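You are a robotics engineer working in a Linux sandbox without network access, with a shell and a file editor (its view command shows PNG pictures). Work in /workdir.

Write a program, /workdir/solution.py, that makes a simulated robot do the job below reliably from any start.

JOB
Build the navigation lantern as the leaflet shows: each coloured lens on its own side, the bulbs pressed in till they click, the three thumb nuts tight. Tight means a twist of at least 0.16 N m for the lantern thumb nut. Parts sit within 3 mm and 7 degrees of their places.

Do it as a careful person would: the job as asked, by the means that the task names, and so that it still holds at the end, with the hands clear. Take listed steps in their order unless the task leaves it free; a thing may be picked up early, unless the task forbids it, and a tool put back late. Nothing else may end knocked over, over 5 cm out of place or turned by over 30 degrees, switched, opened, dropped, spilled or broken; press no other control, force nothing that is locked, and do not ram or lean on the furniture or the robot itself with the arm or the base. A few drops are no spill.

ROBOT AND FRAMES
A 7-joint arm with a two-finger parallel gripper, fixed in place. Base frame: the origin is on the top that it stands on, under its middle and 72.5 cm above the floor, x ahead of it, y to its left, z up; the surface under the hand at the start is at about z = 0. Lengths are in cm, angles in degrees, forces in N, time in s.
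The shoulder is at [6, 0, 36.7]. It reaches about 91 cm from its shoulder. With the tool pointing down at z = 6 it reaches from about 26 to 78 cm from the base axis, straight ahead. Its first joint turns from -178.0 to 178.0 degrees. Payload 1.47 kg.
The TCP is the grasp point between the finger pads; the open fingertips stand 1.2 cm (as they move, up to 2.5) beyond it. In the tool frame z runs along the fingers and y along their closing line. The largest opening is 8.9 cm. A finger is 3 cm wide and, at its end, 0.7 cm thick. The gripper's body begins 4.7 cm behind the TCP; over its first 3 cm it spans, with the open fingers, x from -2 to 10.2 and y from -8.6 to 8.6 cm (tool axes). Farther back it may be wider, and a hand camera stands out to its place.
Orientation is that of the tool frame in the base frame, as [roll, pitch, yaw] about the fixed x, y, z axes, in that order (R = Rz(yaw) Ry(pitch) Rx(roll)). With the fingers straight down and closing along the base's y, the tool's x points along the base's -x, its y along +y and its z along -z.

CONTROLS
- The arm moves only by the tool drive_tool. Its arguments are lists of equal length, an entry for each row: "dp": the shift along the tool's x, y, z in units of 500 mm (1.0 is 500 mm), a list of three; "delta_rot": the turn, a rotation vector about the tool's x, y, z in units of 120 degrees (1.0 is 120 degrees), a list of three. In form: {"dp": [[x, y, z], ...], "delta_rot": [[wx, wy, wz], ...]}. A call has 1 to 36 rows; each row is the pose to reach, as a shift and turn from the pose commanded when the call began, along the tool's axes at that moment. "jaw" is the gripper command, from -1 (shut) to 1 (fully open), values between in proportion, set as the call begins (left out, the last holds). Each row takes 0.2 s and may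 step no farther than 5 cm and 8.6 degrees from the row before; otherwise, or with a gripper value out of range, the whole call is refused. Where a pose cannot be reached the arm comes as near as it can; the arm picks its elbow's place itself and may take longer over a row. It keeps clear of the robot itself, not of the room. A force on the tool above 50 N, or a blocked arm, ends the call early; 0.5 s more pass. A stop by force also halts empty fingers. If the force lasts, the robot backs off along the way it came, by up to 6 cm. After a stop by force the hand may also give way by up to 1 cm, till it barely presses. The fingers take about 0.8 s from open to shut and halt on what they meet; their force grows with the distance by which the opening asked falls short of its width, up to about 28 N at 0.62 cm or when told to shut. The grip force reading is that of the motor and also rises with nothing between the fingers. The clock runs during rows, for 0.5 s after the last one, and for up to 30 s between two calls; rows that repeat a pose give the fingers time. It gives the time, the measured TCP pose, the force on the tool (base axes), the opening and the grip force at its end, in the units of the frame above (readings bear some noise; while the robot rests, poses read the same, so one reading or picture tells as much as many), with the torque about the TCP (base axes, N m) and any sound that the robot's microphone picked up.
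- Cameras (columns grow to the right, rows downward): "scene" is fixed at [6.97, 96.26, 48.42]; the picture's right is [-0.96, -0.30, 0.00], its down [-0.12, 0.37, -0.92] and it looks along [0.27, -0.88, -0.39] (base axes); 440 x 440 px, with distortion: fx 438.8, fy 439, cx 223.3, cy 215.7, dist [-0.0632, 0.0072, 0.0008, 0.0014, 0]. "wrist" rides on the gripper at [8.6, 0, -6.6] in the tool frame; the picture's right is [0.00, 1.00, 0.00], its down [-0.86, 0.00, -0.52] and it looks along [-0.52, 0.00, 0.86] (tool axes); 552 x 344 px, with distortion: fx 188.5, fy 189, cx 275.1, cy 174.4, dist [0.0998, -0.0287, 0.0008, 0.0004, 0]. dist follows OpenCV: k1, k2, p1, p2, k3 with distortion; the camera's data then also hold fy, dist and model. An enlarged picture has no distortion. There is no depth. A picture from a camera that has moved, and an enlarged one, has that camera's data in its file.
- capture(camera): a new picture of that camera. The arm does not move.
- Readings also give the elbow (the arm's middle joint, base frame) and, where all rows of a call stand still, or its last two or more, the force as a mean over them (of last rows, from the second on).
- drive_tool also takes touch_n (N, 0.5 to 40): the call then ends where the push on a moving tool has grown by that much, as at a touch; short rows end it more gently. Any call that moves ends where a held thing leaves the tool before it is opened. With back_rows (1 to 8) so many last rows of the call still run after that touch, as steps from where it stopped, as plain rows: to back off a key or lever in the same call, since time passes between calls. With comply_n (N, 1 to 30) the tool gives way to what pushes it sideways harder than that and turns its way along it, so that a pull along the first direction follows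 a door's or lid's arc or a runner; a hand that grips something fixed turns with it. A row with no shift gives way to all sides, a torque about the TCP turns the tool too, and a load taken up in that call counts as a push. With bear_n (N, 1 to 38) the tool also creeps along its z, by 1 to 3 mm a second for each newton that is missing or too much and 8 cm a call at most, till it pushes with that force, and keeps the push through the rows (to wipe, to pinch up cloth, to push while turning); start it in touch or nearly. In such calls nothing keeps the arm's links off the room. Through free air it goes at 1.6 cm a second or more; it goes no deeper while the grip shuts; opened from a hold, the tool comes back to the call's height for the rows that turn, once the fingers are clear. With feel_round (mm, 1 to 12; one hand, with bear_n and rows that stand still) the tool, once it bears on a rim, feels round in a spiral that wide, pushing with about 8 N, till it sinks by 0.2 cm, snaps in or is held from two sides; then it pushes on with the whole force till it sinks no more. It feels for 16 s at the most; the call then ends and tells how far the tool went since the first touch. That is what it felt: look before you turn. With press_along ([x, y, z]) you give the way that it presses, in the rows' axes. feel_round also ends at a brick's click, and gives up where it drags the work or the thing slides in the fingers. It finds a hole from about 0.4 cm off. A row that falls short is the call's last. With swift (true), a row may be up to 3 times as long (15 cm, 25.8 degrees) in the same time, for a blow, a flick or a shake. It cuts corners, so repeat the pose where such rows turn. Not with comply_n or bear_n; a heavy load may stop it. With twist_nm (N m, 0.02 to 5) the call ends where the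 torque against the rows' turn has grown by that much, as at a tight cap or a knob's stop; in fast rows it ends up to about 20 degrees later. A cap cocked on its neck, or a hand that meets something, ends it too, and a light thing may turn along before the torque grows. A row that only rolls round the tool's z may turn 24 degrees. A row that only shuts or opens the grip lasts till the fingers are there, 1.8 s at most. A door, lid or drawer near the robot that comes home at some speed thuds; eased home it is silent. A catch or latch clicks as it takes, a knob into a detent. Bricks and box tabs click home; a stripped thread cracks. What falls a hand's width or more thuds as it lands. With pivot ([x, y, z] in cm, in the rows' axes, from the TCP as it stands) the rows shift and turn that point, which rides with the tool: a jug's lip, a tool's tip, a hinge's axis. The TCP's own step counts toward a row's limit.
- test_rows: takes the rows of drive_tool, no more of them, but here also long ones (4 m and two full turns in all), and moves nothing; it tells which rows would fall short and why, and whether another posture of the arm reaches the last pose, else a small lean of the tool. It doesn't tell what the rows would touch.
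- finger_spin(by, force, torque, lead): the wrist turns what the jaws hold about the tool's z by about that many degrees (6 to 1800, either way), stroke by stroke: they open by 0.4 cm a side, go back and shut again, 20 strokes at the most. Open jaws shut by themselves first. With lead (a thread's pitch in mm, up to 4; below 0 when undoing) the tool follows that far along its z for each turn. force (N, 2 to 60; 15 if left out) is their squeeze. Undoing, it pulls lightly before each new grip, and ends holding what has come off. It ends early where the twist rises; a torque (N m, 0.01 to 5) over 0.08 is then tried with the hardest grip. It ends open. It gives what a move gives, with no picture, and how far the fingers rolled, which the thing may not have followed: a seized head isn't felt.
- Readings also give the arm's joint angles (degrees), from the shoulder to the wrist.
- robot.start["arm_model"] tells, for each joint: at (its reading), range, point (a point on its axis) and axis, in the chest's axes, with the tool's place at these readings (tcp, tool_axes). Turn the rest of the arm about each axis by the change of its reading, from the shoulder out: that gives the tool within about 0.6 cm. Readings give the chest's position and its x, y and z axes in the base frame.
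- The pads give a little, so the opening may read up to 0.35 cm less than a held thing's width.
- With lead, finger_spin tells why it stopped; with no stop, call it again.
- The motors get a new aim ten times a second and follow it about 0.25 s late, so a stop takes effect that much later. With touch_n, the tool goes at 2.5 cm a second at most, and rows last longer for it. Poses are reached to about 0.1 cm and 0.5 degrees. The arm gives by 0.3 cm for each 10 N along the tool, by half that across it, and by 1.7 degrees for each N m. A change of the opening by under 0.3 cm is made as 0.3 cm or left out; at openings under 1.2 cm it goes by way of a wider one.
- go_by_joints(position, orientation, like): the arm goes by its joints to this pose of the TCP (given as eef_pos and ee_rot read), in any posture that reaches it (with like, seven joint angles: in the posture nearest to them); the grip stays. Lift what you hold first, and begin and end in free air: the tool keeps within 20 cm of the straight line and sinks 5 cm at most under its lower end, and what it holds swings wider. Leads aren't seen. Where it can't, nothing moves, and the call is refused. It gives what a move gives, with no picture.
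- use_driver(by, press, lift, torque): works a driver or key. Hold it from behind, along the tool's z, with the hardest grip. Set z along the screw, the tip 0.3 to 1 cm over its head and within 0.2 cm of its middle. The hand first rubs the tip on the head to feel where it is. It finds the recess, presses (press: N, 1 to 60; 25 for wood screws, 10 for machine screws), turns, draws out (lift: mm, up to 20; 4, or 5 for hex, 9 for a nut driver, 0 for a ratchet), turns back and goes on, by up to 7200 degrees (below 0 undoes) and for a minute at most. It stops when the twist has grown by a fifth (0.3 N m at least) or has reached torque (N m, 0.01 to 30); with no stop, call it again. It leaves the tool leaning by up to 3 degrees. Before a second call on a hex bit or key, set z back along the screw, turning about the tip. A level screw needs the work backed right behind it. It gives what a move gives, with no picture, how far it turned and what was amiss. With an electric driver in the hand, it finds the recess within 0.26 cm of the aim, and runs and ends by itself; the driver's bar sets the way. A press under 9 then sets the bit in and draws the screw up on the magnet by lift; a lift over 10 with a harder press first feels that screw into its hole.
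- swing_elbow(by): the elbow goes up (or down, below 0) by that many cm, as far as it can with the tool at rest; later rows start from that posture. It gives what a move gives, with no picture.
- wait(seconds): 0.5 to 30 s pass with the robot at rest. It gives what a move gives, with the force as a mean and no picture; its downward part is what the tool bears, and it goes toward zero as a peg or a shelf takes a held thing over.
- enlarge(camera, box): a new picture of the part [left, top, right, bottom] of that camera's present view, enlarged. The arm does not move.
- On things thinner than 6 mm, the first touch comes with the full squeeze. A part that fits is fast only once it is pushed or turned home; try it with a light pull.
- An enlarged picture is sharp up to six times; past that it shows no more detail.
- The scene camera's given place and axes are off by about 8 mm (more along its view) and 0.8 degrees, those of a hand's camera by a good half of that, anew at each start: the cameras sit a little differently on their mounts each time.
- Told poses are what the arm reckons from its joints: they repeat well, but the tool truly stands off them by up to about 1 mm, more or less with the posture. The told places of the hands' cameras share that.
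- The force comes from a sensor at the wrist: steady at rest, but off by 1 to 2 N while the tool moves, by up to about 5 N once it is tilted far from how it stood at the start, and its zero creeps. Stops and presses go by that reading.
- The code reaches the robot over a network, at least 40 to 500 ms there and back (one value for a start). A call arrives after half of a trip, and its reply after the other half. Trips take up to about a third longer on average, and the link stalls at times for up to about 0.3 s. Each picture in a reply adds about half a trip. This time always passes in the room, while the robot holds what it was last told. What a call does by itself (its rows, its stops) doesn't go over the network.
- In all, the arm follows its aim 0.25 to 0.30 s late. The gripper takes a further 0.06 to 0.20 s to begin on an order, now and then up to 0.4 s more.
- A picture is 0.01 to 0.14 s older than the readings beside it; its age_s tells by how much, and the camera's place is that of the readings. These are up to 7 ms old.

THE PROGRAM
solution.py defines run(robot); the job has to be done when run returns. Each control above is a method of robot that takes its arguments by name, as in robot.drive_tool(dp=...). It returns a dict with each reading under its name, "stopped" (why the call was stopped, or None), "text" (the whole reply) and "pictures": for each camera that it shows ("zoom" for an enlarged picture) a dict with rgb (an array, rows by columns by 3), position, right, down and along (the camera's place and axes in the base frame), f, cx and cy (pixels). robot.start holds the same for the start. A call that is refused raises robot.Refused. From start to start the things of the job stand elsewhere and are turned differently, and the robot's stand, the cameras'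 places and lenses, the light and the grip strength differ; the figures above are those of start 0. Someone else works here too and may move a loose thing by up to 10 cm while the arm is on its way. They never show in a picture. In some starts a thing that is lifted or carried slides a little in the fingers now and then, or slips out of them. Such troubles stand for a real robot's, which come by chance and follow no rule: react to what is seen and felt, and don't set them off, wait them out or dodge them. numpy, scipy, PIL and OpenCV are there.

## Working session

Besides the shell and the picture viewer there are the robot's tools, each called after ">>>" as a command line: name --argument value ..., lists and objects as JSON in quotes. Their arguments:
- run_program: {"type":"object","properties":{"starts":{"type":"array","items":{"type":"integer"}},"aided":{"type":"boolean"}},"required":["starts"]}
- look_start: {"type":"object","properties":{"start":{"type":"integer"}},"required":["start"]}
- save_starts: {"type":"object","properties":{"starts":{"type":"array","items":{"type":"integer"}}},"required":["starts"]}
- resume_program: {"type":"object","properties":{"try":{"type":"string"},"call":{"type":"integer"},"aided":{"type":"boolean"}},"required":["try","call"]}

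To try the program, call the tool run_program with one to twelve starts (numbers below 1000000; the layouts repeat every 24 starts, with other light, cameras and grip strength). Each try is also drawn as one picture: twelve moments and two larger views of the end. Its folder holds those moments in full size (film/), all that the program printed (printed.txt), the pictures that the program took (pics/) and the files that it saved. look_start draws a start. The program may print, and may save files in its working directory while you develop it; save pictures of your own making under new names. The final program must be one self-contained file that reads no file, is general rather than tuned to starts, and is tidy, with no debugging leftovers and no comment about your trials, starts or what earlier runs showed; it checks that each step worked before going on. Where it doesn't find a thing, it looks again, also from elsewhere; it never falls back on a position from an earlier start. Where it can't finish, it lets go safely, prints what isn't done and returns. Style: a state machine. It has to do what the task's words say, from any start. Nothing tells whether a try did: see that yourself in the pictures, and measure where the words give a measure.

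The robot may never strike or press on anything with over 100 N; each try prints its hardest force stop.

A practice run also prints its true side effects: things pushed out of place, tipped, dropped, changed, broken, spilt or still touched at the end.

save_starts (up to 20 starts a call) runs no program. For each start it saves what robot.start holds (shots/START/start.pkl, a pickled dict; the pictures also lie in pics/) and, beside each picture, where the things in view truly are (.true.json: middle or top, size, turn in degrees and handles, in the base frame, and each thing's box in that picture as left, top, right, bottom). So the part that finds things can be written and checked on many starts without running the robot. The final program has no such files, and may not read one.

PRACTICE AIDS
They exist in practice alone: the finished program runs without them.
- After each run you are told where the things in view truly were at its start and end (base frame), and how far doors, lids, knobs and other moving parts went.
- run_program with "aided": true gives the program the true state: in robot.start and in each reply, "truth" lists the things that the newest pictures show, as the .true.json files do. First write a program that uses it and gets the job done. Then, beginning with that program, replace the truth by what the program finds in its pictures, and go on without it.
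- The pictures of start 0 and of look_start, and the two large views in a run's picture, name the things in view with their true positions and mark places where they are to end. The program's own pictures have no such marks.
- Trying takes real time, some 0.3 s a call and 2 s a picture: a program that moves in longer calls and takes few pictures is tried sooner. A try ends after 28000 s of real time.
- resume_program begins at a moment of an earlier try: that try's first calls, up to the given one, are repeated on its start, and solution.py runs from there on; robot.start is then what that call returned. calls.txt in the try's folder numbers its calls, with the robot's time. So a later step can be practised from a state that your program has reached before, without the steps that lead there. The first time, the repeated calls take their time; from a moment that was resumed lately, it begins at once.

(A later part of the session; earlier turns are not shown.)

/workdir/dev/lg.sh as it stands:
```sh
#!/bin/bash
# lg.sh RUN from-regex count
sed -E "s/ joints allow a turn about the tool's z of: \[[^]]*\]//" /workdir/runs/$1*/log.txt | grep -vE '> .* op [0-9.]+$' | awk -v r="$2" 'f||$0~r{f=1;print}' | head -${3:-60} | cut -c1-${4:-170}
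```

>>> run_program --starts '[0,4,6]' --aided true

```text
start 0: the program ran to its end; ended at 937 s after 815 calls; force stops 0; side effects: lantern screen1 is still touched; picture: runs/022_start0/film.png
truly, at the start (base frame, cm): lantern base middle [32.4, 7.0, 7.5], turned 88.0 degrees; red port lens middle [20.5, 23.0, 3.2], turned -90.0 degrees; light screen middle [20.5, -10.5, 3.1], turned -90.0 degrees; white stern lens middle [26.6, 25.5, 3.2], turned 85.0 degrees; light screen middle [20.5, -18.5, 3.1], turned -90.0 degrees; green starboard lens middle [20.5, 36.5, 3.2], turned -90.0 degrees; light screen middle [20.5, -26.5, 3.1], turned -90.0 degrees; middle deck middle [39.3, -15.4, 2.6], turned -90.0 degrees; round anchor lens middle [40.0, 21.6, 3.2], turned 105.0 degrees; lantern top middle [37.6, 43.0, 2.6], turned 38.0 degrees; lantern bulb middle [31.8, -4.1, 0.8], turned 63.0 degrees; lantern bulb middle [28.8, -17.2, 1.7], turned -39.0 degrees; lantern bulb middle [26.5, -21.5, 2.7], turned -90.0 degrees; lantern bulb middle [31.5, -35.5, 0.8], turned 12.0 degrees; lantern thumb nut middle [38.0, -24.9, 1.7], turned 97.0 degrees; lantern thumb nut middle [33.3, -31.0, 1.7], turned -25.0 degrees
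truly, at the end (base frame, cm): lantern base middle [32.4, 7.0, 7.5], turned 88.0 degrees; red port lens middle [20.5, 23.0, 3.2], turned -90.0 degrees; light screen middle [20.7, -10.5, 3.1], turned -90.0 degrees; white stern lens middle [27.1, 24.9, 3.2], turned 79.0 degrees; light screen middle [20.8, -26.2, 10.7], turned 89.0 degrees; green starboard lens middle [20.5, 36.5, 3.2], turned -90.0 degrees; light screen middle [27.1, 29.6, 3.1], turned 78.0 degrees; middle deck middle [39.4, -15.5, 2.6], turned -90.0 degrees; round anchor lens middle [40.0, 21.6, 3.2], turned 105.0 degrees; lantern top middle [37.6, 43.0, 2.6], turned 38.0 degrees; lantern bulb middle [31.8, -4.1, 0.8], turned 63.0 degrees; lantern bulb middle [33.9, 4.6, 5.2], turned -109.0 degrees; lantern bulb middle [34.0, 9.2, 5.3], turned -56.0 degrees; lantern bulb middle [29.6, 7.0, 5.3], turned 46.0 degrees; lantern thumb nut middle [38.1, -25.0, 1.7], turned 96.0 degrees; lantern thumb nut middle [33.3, -31.0, 1.7], turned -26.0 degrees
Setback in PICK: the bulb is not where it was
Setback in CARRY: no clear way for the arm
Setback in CHOOSE: the light screen has gone from its place
Setback in SEAT: the light screen cannot be made out in the fingers
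Setback in SEAT: the light screen cannot be made out in the fingers
Setback in SEAT: the light screen cannot be made out in the fingers
Setback in SEAT: the light screen met something over its seat
Setback in SEAT: the light screen met something over its seat
Setback in SEAT: the light screen met something over its seat
Setback in SEAT: the light screen met something over its seat
Setback in SEAT: the light screen met something over its seat
Setback in SEAT: the light screen met something over its seat
Setback in CARRY: no clear way for the arm
Setback in SEAT: the light screen cannot be made out in the fingers
Setback in SEAT: the light screen met something over its seat
Setback in SEAT: the light screen met something over its seat
Giving up: the light screen met something over its seat. Not done: light screen, light screen, light screen, green starboard lens, white stern lens, red port lens, middle deck, bulb, round anchor lens, lantern top, thumb nut, thumb nut, thumb nut, tightening the nuts.

start 4: the program ran to its end; ended at 562 s after 362 calls; force stops 0; side effects: none; picture: runs/022_start4/film.png
truly, at the start (base frame, cm): lantern base middle [35.5, 5.6, 7.5], turned 89.0 degrees; red port lens middle [19.8, 23.3, 3.2], turned -92.0 degrees; light screen middle [20.5, -10.5, 3.1], turned -90.0 degrees; white stern lens middle [25.9, 23.6, 3.2], turned -92.0 degrees; light screen middle [20.5, -18.5, 3.1], turned -90.0 degrees; green starboard lens middle [20.3, 36.8, 3.2], turned -92.0 degrees; light screen middle [20.5, -26.5, 3.1], turned -90.0 degrees; middle deck middle [38.3, -13.2, 2.6], turned -90.0 degrees; round anchor lens middle [41.0, 23.5, 3.2], turned 73.0 degrees; lantern top middle [35.7, 39.9, 2.9], turned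 -78.0 degrees; lantern bulb middle [26.5, -9.5, 2.7], turned -90.0 degrees; lantern bulb middle [24.3, -6.1, 1.7], turned 0.0 degrees; lantern bulb middle [35.2, -28.4, 1.7], turned 143.0 degrees; lantern bulb middle [26.5, -27.5, 2.7], turned -90.0 degrees; lantern thumb nut middle [35.3, -24.0, 1.7], turned 7.0 degrees; lantern thumb nut middle [35.9, -33.5, 1.2], turned 177.0 degrees
truly, at the end (base frame, cm): lantern base middle [35.5, 5.6, 7.5], turned 89.0 degrees; red port lens middle [19.8, 23.3, 3.2], turned -92.0 degrees; light screen middle [20.5, -10.5, 3.1], turned -90.0 degrees; white stern lens middle [25.9, 23.6, 3.2], turned -92.0 degrees; light screen middle [20.5, -18.5, 3.1], turned -90.0 degrees; green starboard lens middle [20.3, 36.8, 3.2], turned -92.0 degrees; light screen middle [20.5, -26.5, 3.1], turned -90.0 degrees; middle deck middle [38.3, -13.2, 2.6], turned -90.0 degrees; round anchor lens middle [41.0, 23.5, 3.2], turned 73.0 degrees; lantern top middle [35.7, 39.9, 2.9], turned -78.0 degrees; lantern bulb middle [32.7, 5.6, 5.2], turned -14.0 degrees; lantern bulb middle [26.4, 32.9, 1.7], turned 149.0 degrees; lantern bulb middle [38.1, -29.4, 1.7], turned -124.0 degrees; lantern bulb middle [37.1, 7.9, 5.2], turned -34.0 degrees; lantern thumb nut middle [35.3, -24.0, 1.7], turned 7.0 degrees; lantern thumb nut middle [35.9, -33.5, 1.2], turned 177.0 degrees
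Setback in CHECK: no clear way for the arm
Setback in SEAT: the bulb cannot be made out in the fingers
Setback in CHOOSE: no clear way for the arm
Setback in PICK: the fingers met something on their way to the bulb
Setback in CHOOSE: the bulb has gone from its place
Giving up: the bulb was picked up many times in vain. Not done: bulb, light screen, light screen, light screen, green starboard lens, white stern lens, red port lens, middle deck, bulb, round anchor lens, lantern top, thumb nut, thumb nut, thumb nut, tightening the nuts.

start 6: the program ran to its end; ended at 1052 s after 723 calls; force stops 0; side effects: none; picture: runs/022_start6/film.png
truly, at the start (base frame, cm): lantern base middle [36.3, -31.3, 7.5], turned 177.0 degrees; red port lens middle [52.6, -20.1, 3.2], turned -176.0 degrees; light screen middle [19.5, -20.5, 3.1], turned 180.0 degrees; white stern lens middle [52.2, -32.2, 3.2], turned 162.0 degrees; light screen middle [11.5, -20.5, 3.1], turned 180.0 degrees; green starboard lens middle [66.1, -19.0, 3.2], turned -176.0 degrees; light screen middle [3.5, -20.5, 3.1], turned 180.0 degrees; middle deck middle [16.8, -38.3, 2.6], turned 180.0 degrees; round anchor lens middle [55.9, -43.7, 3.2], turned -102.0 degrees; lantern top middle [73.6, -30.3, 2.5], turned 96.0 degrees; lantern bulb middle [22.6, -23.5, 1.7], turned -168.0 degrees; lantern bulb middle [-1.9, -42.8, 1.7], turned -57.0 degrees; lantern bulb middle [8.5, -26.5, 2.7], turned 180.0 degrees; lantern bulb middle [-6.1, -25.8, 0.8], turned 0.0 degrees; lantern thumb nut middle [5.5, -36.3, 1.7], turned -58.0 degrees; lantern thumb nut middle [6.3, -46.3, 1.1], turned -10.0 degrees
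truly, at the end (base frame, cm): lantern base middle [36.3, -31.3, 7.5], turned 177.0 degrees; red port lens middle [52.6, -20.1, 3.2], turned -176.0 degrees; light screen middle [36.4, -28.7, 5.6], turned 87.0 degrees; white stern lens middle [52.2, -32.2, 3.2], turned 162.0 degrees; light screen middle [18.5, -21.1, 3.1], turned 179.0 degrees; green starboard lens middle [66.1, -19.0, 3.2], turned -176.0 degrees; light screen middle [3.7, -20.9, 3.1], turned 179.0 degrees; middle deck middle [16.7, -38.8, 2.6], turned 179.0 degrees; round anchor lens middle [55.9, -43.7, 3.2], turned -102.0 degrees; lantern top middle [73.6, -30.3, 2.5], turned 96.0 degrees; lantern bulb middle [38.7, -29.9, 5.2], turned 145.0 degrees; lantern bulb middle [36.1, -34.1, 5.3], turned 133.0 degrees; lantern bulb middle [34.0, -29.6, 5.3], turned 174.0 degrees; lantern bulb middle [-6.1, -25.8, 0.8], turned 0.0 degrees; lantern thumb nut middle [5.5, -36.7, 1.7], turned -59.0 degrees; lantern thumb nut middle [6.2, -46.6, 1.2], turned -9.0 degrees
Setback in SEAT: the light screen met something over its seat
Setback in SEAT: the light screen met something over its seat
Setback in SEAT: the light screen met something over its seat
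Setback in SEAT: the light screen met something over its seat
Setback in SEAT: the light screen met something over its seat
Setback in SEAT: the light screen met something over its seat
Setback in SEAT: the light screen met something over its seat
Giving up: the light screen was picked up many times in vain. Not done: light screen, light screen, green starboard lens, white stern lens, red port lens, middle deck, bulb, round anchor lens, lantern top, thumb nut, thumb nut, thumb nut, tightening the nuts.
```

```bash
cd /workdir; dev/lg.sh 022_start6 "CHOOSE 3" 62 150 | grep -v "checkpoint\|travel"
```

```text
347/455 == CHOOSE 3
353/460 #92 inspect light screen (19.54 -20.57 0.94|h-180.0 t0.0) 0.79
353/461 == PICK 3
358/465 #93 last look light screen (19.54 -20.57 0.94|h179.9 t0.1) 0.90 [-0.01 0 0]
362/468 closed 0.29 0.30 lean 9.97
364/469 == CARRY 3
364/471 #94 in hand light screen (20.65 -20.54 5.99|h179.7 t23.5) 0.59 0.73 29 [-0.33 -0.02 -0.22] [-0.04 23.2 0.12]
366/473 == SEAT 3
366/475 #95 in hand light screen (19.46 -20.64 5.37|h-179.9 t1.4) 0.82 0.83 0 [0 0 0.09] [0.14 -1.08 0.02]
366/476 #96 sight cups (10.87 -31.66 0.01|h-90.2 t0.0) 0.87 [-0.25 -0.1 0.01] [0 0 -0.12]
369/478 lower to 2.00 with 4 at 1.94 [-0.4 0.1 -0.7]
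369/479 #97 in hand light screen (19.30 -20.67 2.91|h-179.8 t1.9) 0.77 0.78 0 [-0.04 0.01 0.04] [-0.09 -1.79 -0.15]
369/481 #98 sight cups (10.84 -31.68 0.01|h-90.2 t0.0) 0.87 [-0.28 -0.12 0.01] [0 0 -0.18]
372/482 lower to 1.70 with 4 at 1.67 [-0.1 0.7 -0.5]
373/485    > [20.5 -20.6 6.35] F [0.2 0.5 0] op 0.29 stopped: stopped in row 3: the force on the tool changed by as much as was asked; the commanded p
373/485 lower to 0.50 with 3 at 0.71 [0.2 0.5 0]
374/487    > [20.5 -20.6 6.34] F [-0.2 0.1 0.1] op 0.29 stopped: stopped in row 2: the force on the tool changed by as much as was asked; the commande
374/487 lower to -0.15 with 7 at 0.70 [-0.2 0.1 0.1]
377/491 == CHOOSE 3
384/496 #99 inspect light screen (18.28 -20.63 0.96|h-0.4 t0.5) 0.81
384/497 == PICK 3
388/500 #100 last look light screen (18.21 -20.58 0.96|h-0.5 t0.0) 0.90 [-0.05 0.03 0]
393/504 closed 0.29 0.30 lean 10.00
394/506 == CARRY 3
394/507 #101 in hand light screen (19.34 -20.61 5.98|h-0.6 t23.1) 0.59 0.72 29 [-0.33 -0.01 -0.23] [0.04 23.3 0.18]
397/510 == SEAT 3
397/511 #102 in hand light screen (19.51 -20.57 5.40|h-0.0 t2.0) 0.84 0.84 0 [0.01 0 0.07] [-0.02 -1.87 0.01]
397/512 #103 sight cups (10.89 -31.67 0.01|h-90.2 t0.0) 0.86 [-0.24 -0.11 0.01] [0 0 -0.17]
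400/514 lower to 2.00 with 4 at 1.95 [-0.5 0 -0.4]
400/515 #104 in hand light screen (19.25 -20.69 2.88|h0.2 t0.8) 0.77 0.78 0 [-0.06 0.01 0.06] [-0.08 -0.75 -0.18]
400/516 #105 sight cups (10.81 -31.68 0.02|h-90.3 t0.0) 0.86 [-0.31 -0.13 0.01] [0 0 -0.2]
402/518 lower to 1.70 with 4 at 1.65 [0.4 1.9 -0.5]
403/521    > [20.5 -20.7 6.36] F [0.1 0.5 0.4] op 0.29 stopped: stopped in row 3: the force on the tool changed by as much as was asked; the commanded
403/521 lower to 0.50 with 3 at 0.72 [0.1 0.5 0.4]
405/523    > [20.5 -20.7 6.36] F [-0.3 0.2 0.4] op 0.29 stopped: stopped in row 2: the force on the tool changed by as much as was asked; the commande
405/523 lower to -0.15 with 7 at 0.72 [-0.3 0.2 0.4]
407/526 == CHOOSE 3
414/532 #106 inspect light screen (18.35 -20.76 0.98|h179.5 t0.5) 0.81
414/533 == PICK 3
419/536 #107 last look light screen (18.33 -20.72 0.98|h179.5 t0.0) 0.91 [0 0.03 0]
423/539 closed 0.29 0.30 lean 9.98
424/542 == CARRY 3
424/543 #108 in hand light screen (19.43 -20.68 6.00|h179.4 t23.6) 0.58 0.72 29 [-0.37 -0.01 -0.26] [-0.13 23.4 0.1]
427/546 == SEAT 3
427/547 #109 in hand light screen (19.51 -20.62 5.48|h179.7 t1.6) 0.78 0.83 0 [0 0.01 0.09] [-0.03 -1.48 0.16]
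427/548 #110 sight cups (10.87 -31.75 0.01|h-90.4 t0.0) 0.87 [-0.26 -0.19 0.01] [0 0 -0.36]
430/551 lower to 2.00 with 4 at 1.96 [-0.3 0.3 -0.1]
430/552 #111 in hand light screen (19.22 -20.78 3.04|h179.6 t5.8) 0.78 0.81 0 [0.01 -0.01 -0.12] [0.2 -5.57 -0.03]
430/552 == CARRY 3
430/553 #112 in hand light screen (19.41 -20.78 3.11|h179.6 t5.5) 0.69 0.81 5 [0.1 0 -0.14] [-0.01 0.31 0.02]
436/560 == PARK 3
436/561 #113 in hand light screen (3.50 -41.07 5.17|h86.8 t1.6) 0.81 0.81 0 [-0.01 0 0.05] [-0.04 -1.21 -0.01]
440/565    > [3.27 -42 6.39] F [-0.7 0.2 0.2] op 0.29 stopped: stopped in row 9: the force on the tool changed by as much as was asked; the commanded 
440/565 lower to -0.30 with 3 at 0.90 [-0.7 0.2 0.2]
442/568 == CHOOSE 3
450/573 #114 inspect light screen (3.51 -40.11 1.00|h-93.1 t0.3) 0.86
450/574 == PICK 3
```

```bash
cd /workdir; python dev/ov.py 022_start6 94r 94 95r 95 97 101r 111r 111
```

```text
(no output)
```

View /workdir/pics/v.png

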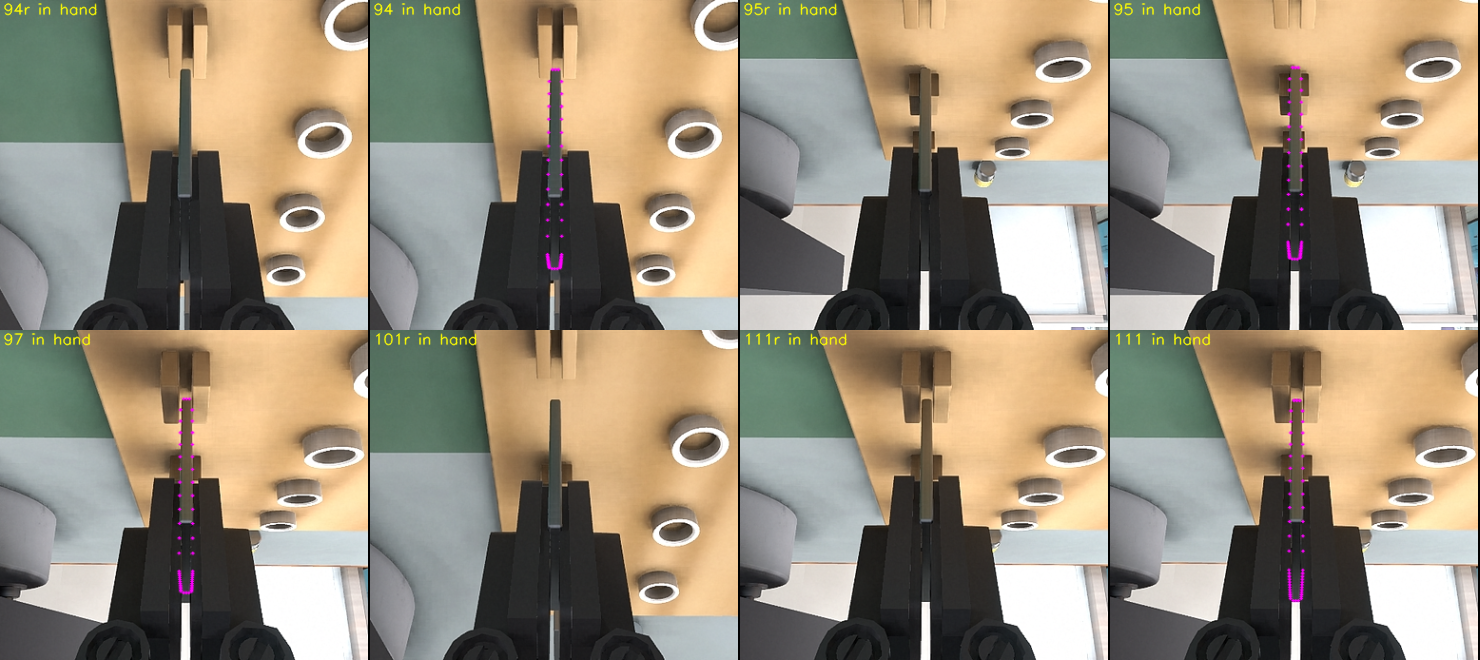

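```bash
cd /workdir; dev/lg.sh 022_start4 "CHOOSE 2" 75 130 | grep -v "checkpoint\|travel\|   > \|sight"; dev/lg.sh 022_start0 SURVEY 1000 140| grep -B7 "not where" | head -20
```

```text
233/338 == CHOOSE 2
243/346 #65 inspect bulb (33.66 -27.31 1.61|h29.2 t86.9) 0.88
243/347 == PICK 2
249/351 #66 last look bulb (33.65 -27.32 1.61|h-38.0 t87.0) 0.79 [-0.01 -0.02 0]
252/353 SETBACK the fingers met something on their way to the bulb
252/353 == RECOVER 2
255/356 == CHOOSE 2
262/362 #67 inspect bulb (35.71 -27.58 2.20|h176.8 t97.0) 0.32
262/362 SETBACK the bulb has gone from its place
262/362 == RECOVER 2
265/364 == CHOOSE 2
271/369 #68 inspect bulb (26.13 -5.92 1.70|h-90.8 t89.8) 0.86
271/371 == PICK 2
278/376 #69 last look bulb (26.10 -5.94 1.70|h-178.1 t89.8) 0.87 [-0.03 -0.03 0]
282/379 closed 1.60 1.60 lean 10.22
283/381 == CARRY 2
283/382 #70 in hand bulb (26.03 -5.94 6.24|h167.4 t89.7) 0.80 0.80 0 [-0.05 -0.03 -0.01] [0.01 -0.36 -0.03]
289/388 == PARK 2
289/389 #71 in hand bulb (27.23 34.57 6.24|h-160.0 t89.7) 0.82 0.84 0 [-0.03 0 0.03] [-0.06 -0.28 -0.75]
293/393 lower to 0.00 with 3 at -0.00 [-0.4 0.1 0.2]
295/395 == CHOOSE 2
302/402 #72 inspect bulb (27.12 34.89 1.66|h153.9 t89.0) 0.84
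302/404 == PICK 2
310/409 #73 last look bulb (27.08 34.87 1.66|h-121.2 t89.1) 0.86 [-0.05 -0.02 0]
314/412 closed 1.56 1.60 lean 0.92
315/413 == CARRY 2
315/415 #74 in hand bulb (27.01 34.84 6.22|h18.8 t90.1) 0.77 0.78 0 [-0.04 -0.05 0.01] [0.04 0.95 0.2]
317/417 == PARK 2
317/418 #75 in hand bulb (27.38 34.66 6.19|h45.3 t90.2) 0.79 0.79 0 [-0.01 0 0.01] [0.03 0.11 0.05]
321/421 lower to 0.00 with 3 at 0.05 [-0.4 -0.4 -0.2]
323/423 == CHOOSE 2
328/428 #76 inspect bulb (27.33 34.69 1.76|h156.8 t88.7) 0.84
328/431 == PICK 2
336/436 #77 last look bulb (27.33 34.69 1.76|h-120.5 t88.8) 0.85 [0 0 0]
340/439 closed 1.60 1.60 lean 1.23
341/440 == CARRY 2
341/442 #78 in hand bulb (27.20 34.75 6.15|h-145.0 t89.7) 0.77 0.77 0 [-0.03 -0.02 0.07] [-0.01 1.01 -0.9]
343/444 == PARK 2
343/445 #79 in hand bulb (27.25 34.52 6.25|h27.0 t90.4) 0.79 0.79 0 [-0.02 0 0.02] [-0.03 0.33 -0.36]
346/448 lower to 0.00 with 3 at 0.00 [-0.4 -0.3 -0.2]
349/450 == CHOOSE 2
354/455 #80 inspect bulb (27.58 34.57 1.73|h164.7 t89.1) 0.84
354/457 == PICK 2
362/462 #81 last look bulb (27.57 34.58 1.73|h-121.6 t89.2) 0.85 [-0.01 0.01 0]
366/465 closed 1.60 1.60 lean 0.83
367/467 == CARRY 2
367/468 #82 in hand bulb (27.48 34.58 6.25|h-135.7 t89.8) 0.79 0.79 0 [-0.05 -0.02 0.06] [-0.02 0.79 -0.84]
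369/470 == PARK 2
369/471 #83 in hand bulb (27.32 34.55 6.09|h-23.7 t90.0) 0.79 0.79 0 [-0.03 0 0.03] [-0.04 -0.1 -0.32]
372/474 lower to 0.00 with 3 at 0.03 [-0.6 -0.5 -0.1]
375/476 == CHOOSE 2
380/480 #84 inspect bulb (27.40 34.65 1.74|h-110.7 t88.9) 0.84
380/483 == PICK 2
387/488 #85 last look bulb (27.38 34.66 1.73|h-122.4 t88.9) 0.85 [-0.01 0.01 0]
391/491 closed 1.60 1.60 lean 1.06
393/493 == CARRY 2
393/494 #86 in hand bulb (27.24 34.68 6.26|h70.1 t90.6) 0.78 0.78 0 [-0.04 -0.02 0.17] [-0.03 1.62 -0.86]
395/496 == PARK 2
395/497 #87 in hand bulb (27.33 34.58 6.15|h-110.8 t89.5) 0.79 0.80 0 [-0.04 0 0.03] [-0.02 -0.63 -0.19]
398/501 lower to 0.00 with 3 at 0.01 [-0.1 -0.1 -0.1]
401/503 == CHOOSE 2
215/321 #55 check bulb (29.51 6.94 3.60|h-166.7 t1.2) 0.91 [-0.01 0.02 0.18] 0.20
215/321 == CHOOSE 2
215/321 checkpoint 3
220/324 travel True [-14 -26 -30 165 -19 40 19] [-40 -23 0 166 0 38 5]
224/329 #56 inspect bulb (30.50 -16.77 1.68|h-90.4 t87.7) 0.84
224/331 == PICK 2
231/335 #57 last look bulb (30.65 -16.45 1.69|h-156.5 t87.6) 0.08 [0.15 0.32 0]
231/335 SETBACK the bulb is not where it was
```

```bash
cd /workdir; dev/lg.sh 022_start4 "#66" 4 330; dev/lg.sh 022_start4 SURVEY 1000 140| grep -B3 -A8 "CHECK" | head -50 | tail -34;  dev/lg.sh 022_start4 SURVEY 1000 140| grep -B3 "made out"; python dev/ov.py 022_start4 65 66 67
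```

```text
249/351 #66 last look bulb (33.65 -27.32 1.61|h-38.0 t87.0) 0.79 [-0.01 -0.02 0]
252/353    > [36 -29.2 4.87] F [-1.2 -1.3 0.7] op 2.48 stopped: stopped in row 2: the force on the tool changed by as much as was asked; the commanded pose now lies on the row's line, as far along as the t stopped in row 2: the force on the tool changed by as much as was asked; the commanded pose now lies on the row's line, as f
252/353 SETBACK the fingers met something on their way to the bulb
252/353 checkpoint 8
135/207 #44 check bulb (37.14 8.02 3.63|h164.4 t0.4) 0.92 [0.01 0.04 0.2] 0.20
135/208 SETBACK no clear way for the arm
135/208 checkpoint 1
135/208 == RECOVER 0
138/210 == CHOOSE 0
138/210 checkpoint 2
143/216 #45 inspect bulb (37.10 7.97 3.55|h162.9 t0.9) 0.87
143/217 == PICK 0
--
183/277 lower to 1.60 with 4 at 1.58 [-0.2 -0.7 -0.2]
184/279    > [37.2 7.91 7.92] F [-3.7 -0.4 8.8] op 1.56 heard: snap
184/279 lower to -0.30 with 22 at -0.04 [-3.7 -0.4 8.8]
187/282 == CHECK 0
187/282 #56 check bulb (37.14 7.97 3.54|h164.4 t0.6) 0.93 [0.01 -0.01 0.11] 0.12
187/282 == CHOOSE 1
187/282 checkpoint 4
187/283 SETBACK no clear way for the arm
187/283 checkpoint 5
187/283 == RECOVER 1
190/285 == CHOOSE 1
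190/285 checkpoint 6
--
229/334 lower to -0.30 with 22 at 0.04 [-1.4 -1.3 4.3]
230/335    > [32.8 5.71 7.88] F [-6.7 -2 24.4] op 1.60 heard: snap
230/335 lower to -0.50 with 36 at -0.11 [-6.7 -2 24.4]
233/338 == CHECK 1
233/338 #64 check bulb (32.77 5.73 3.53|h74.4 t0.6) 0.92 [0.02 0.02 0.09] 0.12
233/338 == CHOOSE 2
233/338 checkpoint 7
238/341 travel True [2 3 -47 141 4 38 -2] [-44 1 0 141 0 37 1]
243/346 #65 inspect bulb (33.66 -27.31 1.61|h29.2 t86.9) 0.88
243/347 == PICK 2
249/351 #66 last look bulb (33.65 -27.32 1.61|h-38.0 t87.0) 0.79 [-0.01 -0.02 0]
252/353    > [36 -29.2 4.87] F [-1.2 -1.3 0.7] op 2.48 stopped: stopped in row 2: the force on the tool changed by as much as was asked; the
160/241 #49 sight sockets (35.53 5.68 0.03|h-0.7 t0.0) 0.90 [-0.02 0.01 0] [0 0 -0.03]
167/249 lower to 1.90 with 4 at 1.90 [-0.5 0 -0.4]
167/250 #50 in hand bulb (37.29 7.94 5.31|h134.2 t1.9) -0.02 -0.02 0 [0.09 -0.08 0] [0.29 1.9 -0.02]
167/250 SETBACK the bulb cannot be made out in the fingers
```

View /workdir/pics/v.png

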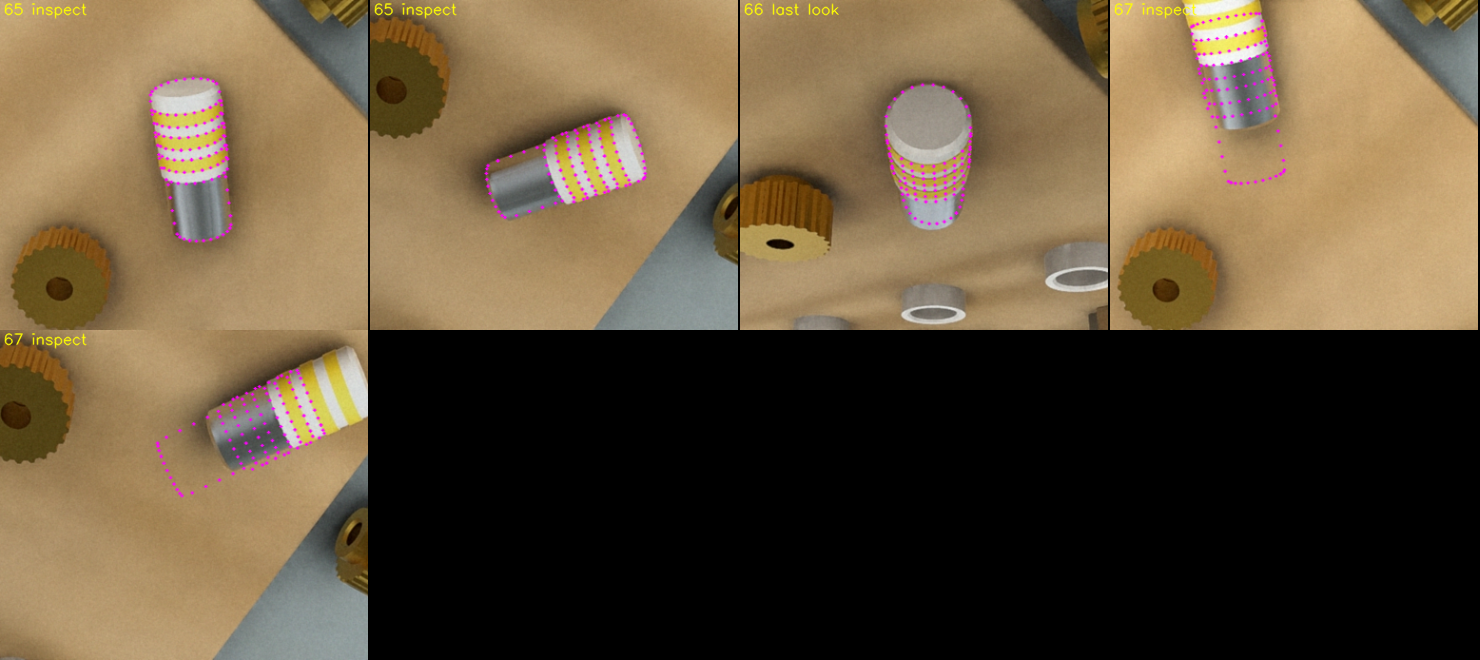

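```bash
cd /workdir; python dev/ov.py 022_start4 48 50 51 52; dev/lg.sh 022_start4 "#47" 14 140
```

```text
155/231 #47 in hand bulb (37.00 8.09 8.16|h162.6 t0.2) 0.81 0.81 0 [-0.07 -0.03 -0.02] [0.24 -0.08 0.03]
158/236 travel True [-13 -20 28 156 13 42 34] [14 -18 0 156 0 42 45]
160/238 == SEAT 0
160/239 #48 in hand bulb (37.09 8.05 16.51|h134.4 t0.5) 0.86 0.86 0 [-0.02 -0.01 0.02] [0.42 -0.13 0.06]
160/241 #49 sight sockets (35.53 5.68 0.03|h-0.7 t0.0) 0.90 [-0.02 0.01 0] [0 0 -0.03]
167/249 lower to 1.90 with 4 at 1.90 [-0.5 0 -0.4]
167/250 #50 in hand bulb (37.29 7.94 5.31|h134.2 t1.9) -0.02 -0.02 0 [0.09 -0.08 0] [0.29 1.9 -0.02]
167/250 SETBACK the bulb cannot be made out in the fingers
167/250 checkpoint 3
167/250 == RECOVER 0
170/254 == CARRY 0
170/256 #51 in hand bulb (37.17 7.99 9.79|h134.1 t0.9) 0.86 0.86 0 [-0.01 0 0.01] [0.17 0.75 0.05]
174/260 == SEAT 0
174/262 #52 in hand bulb (37.19 7.93 16.55|h164.2 t0.4) 0.83 0.83 0 [0 0.01 0] [-0.52 -0.4 0.02]
```

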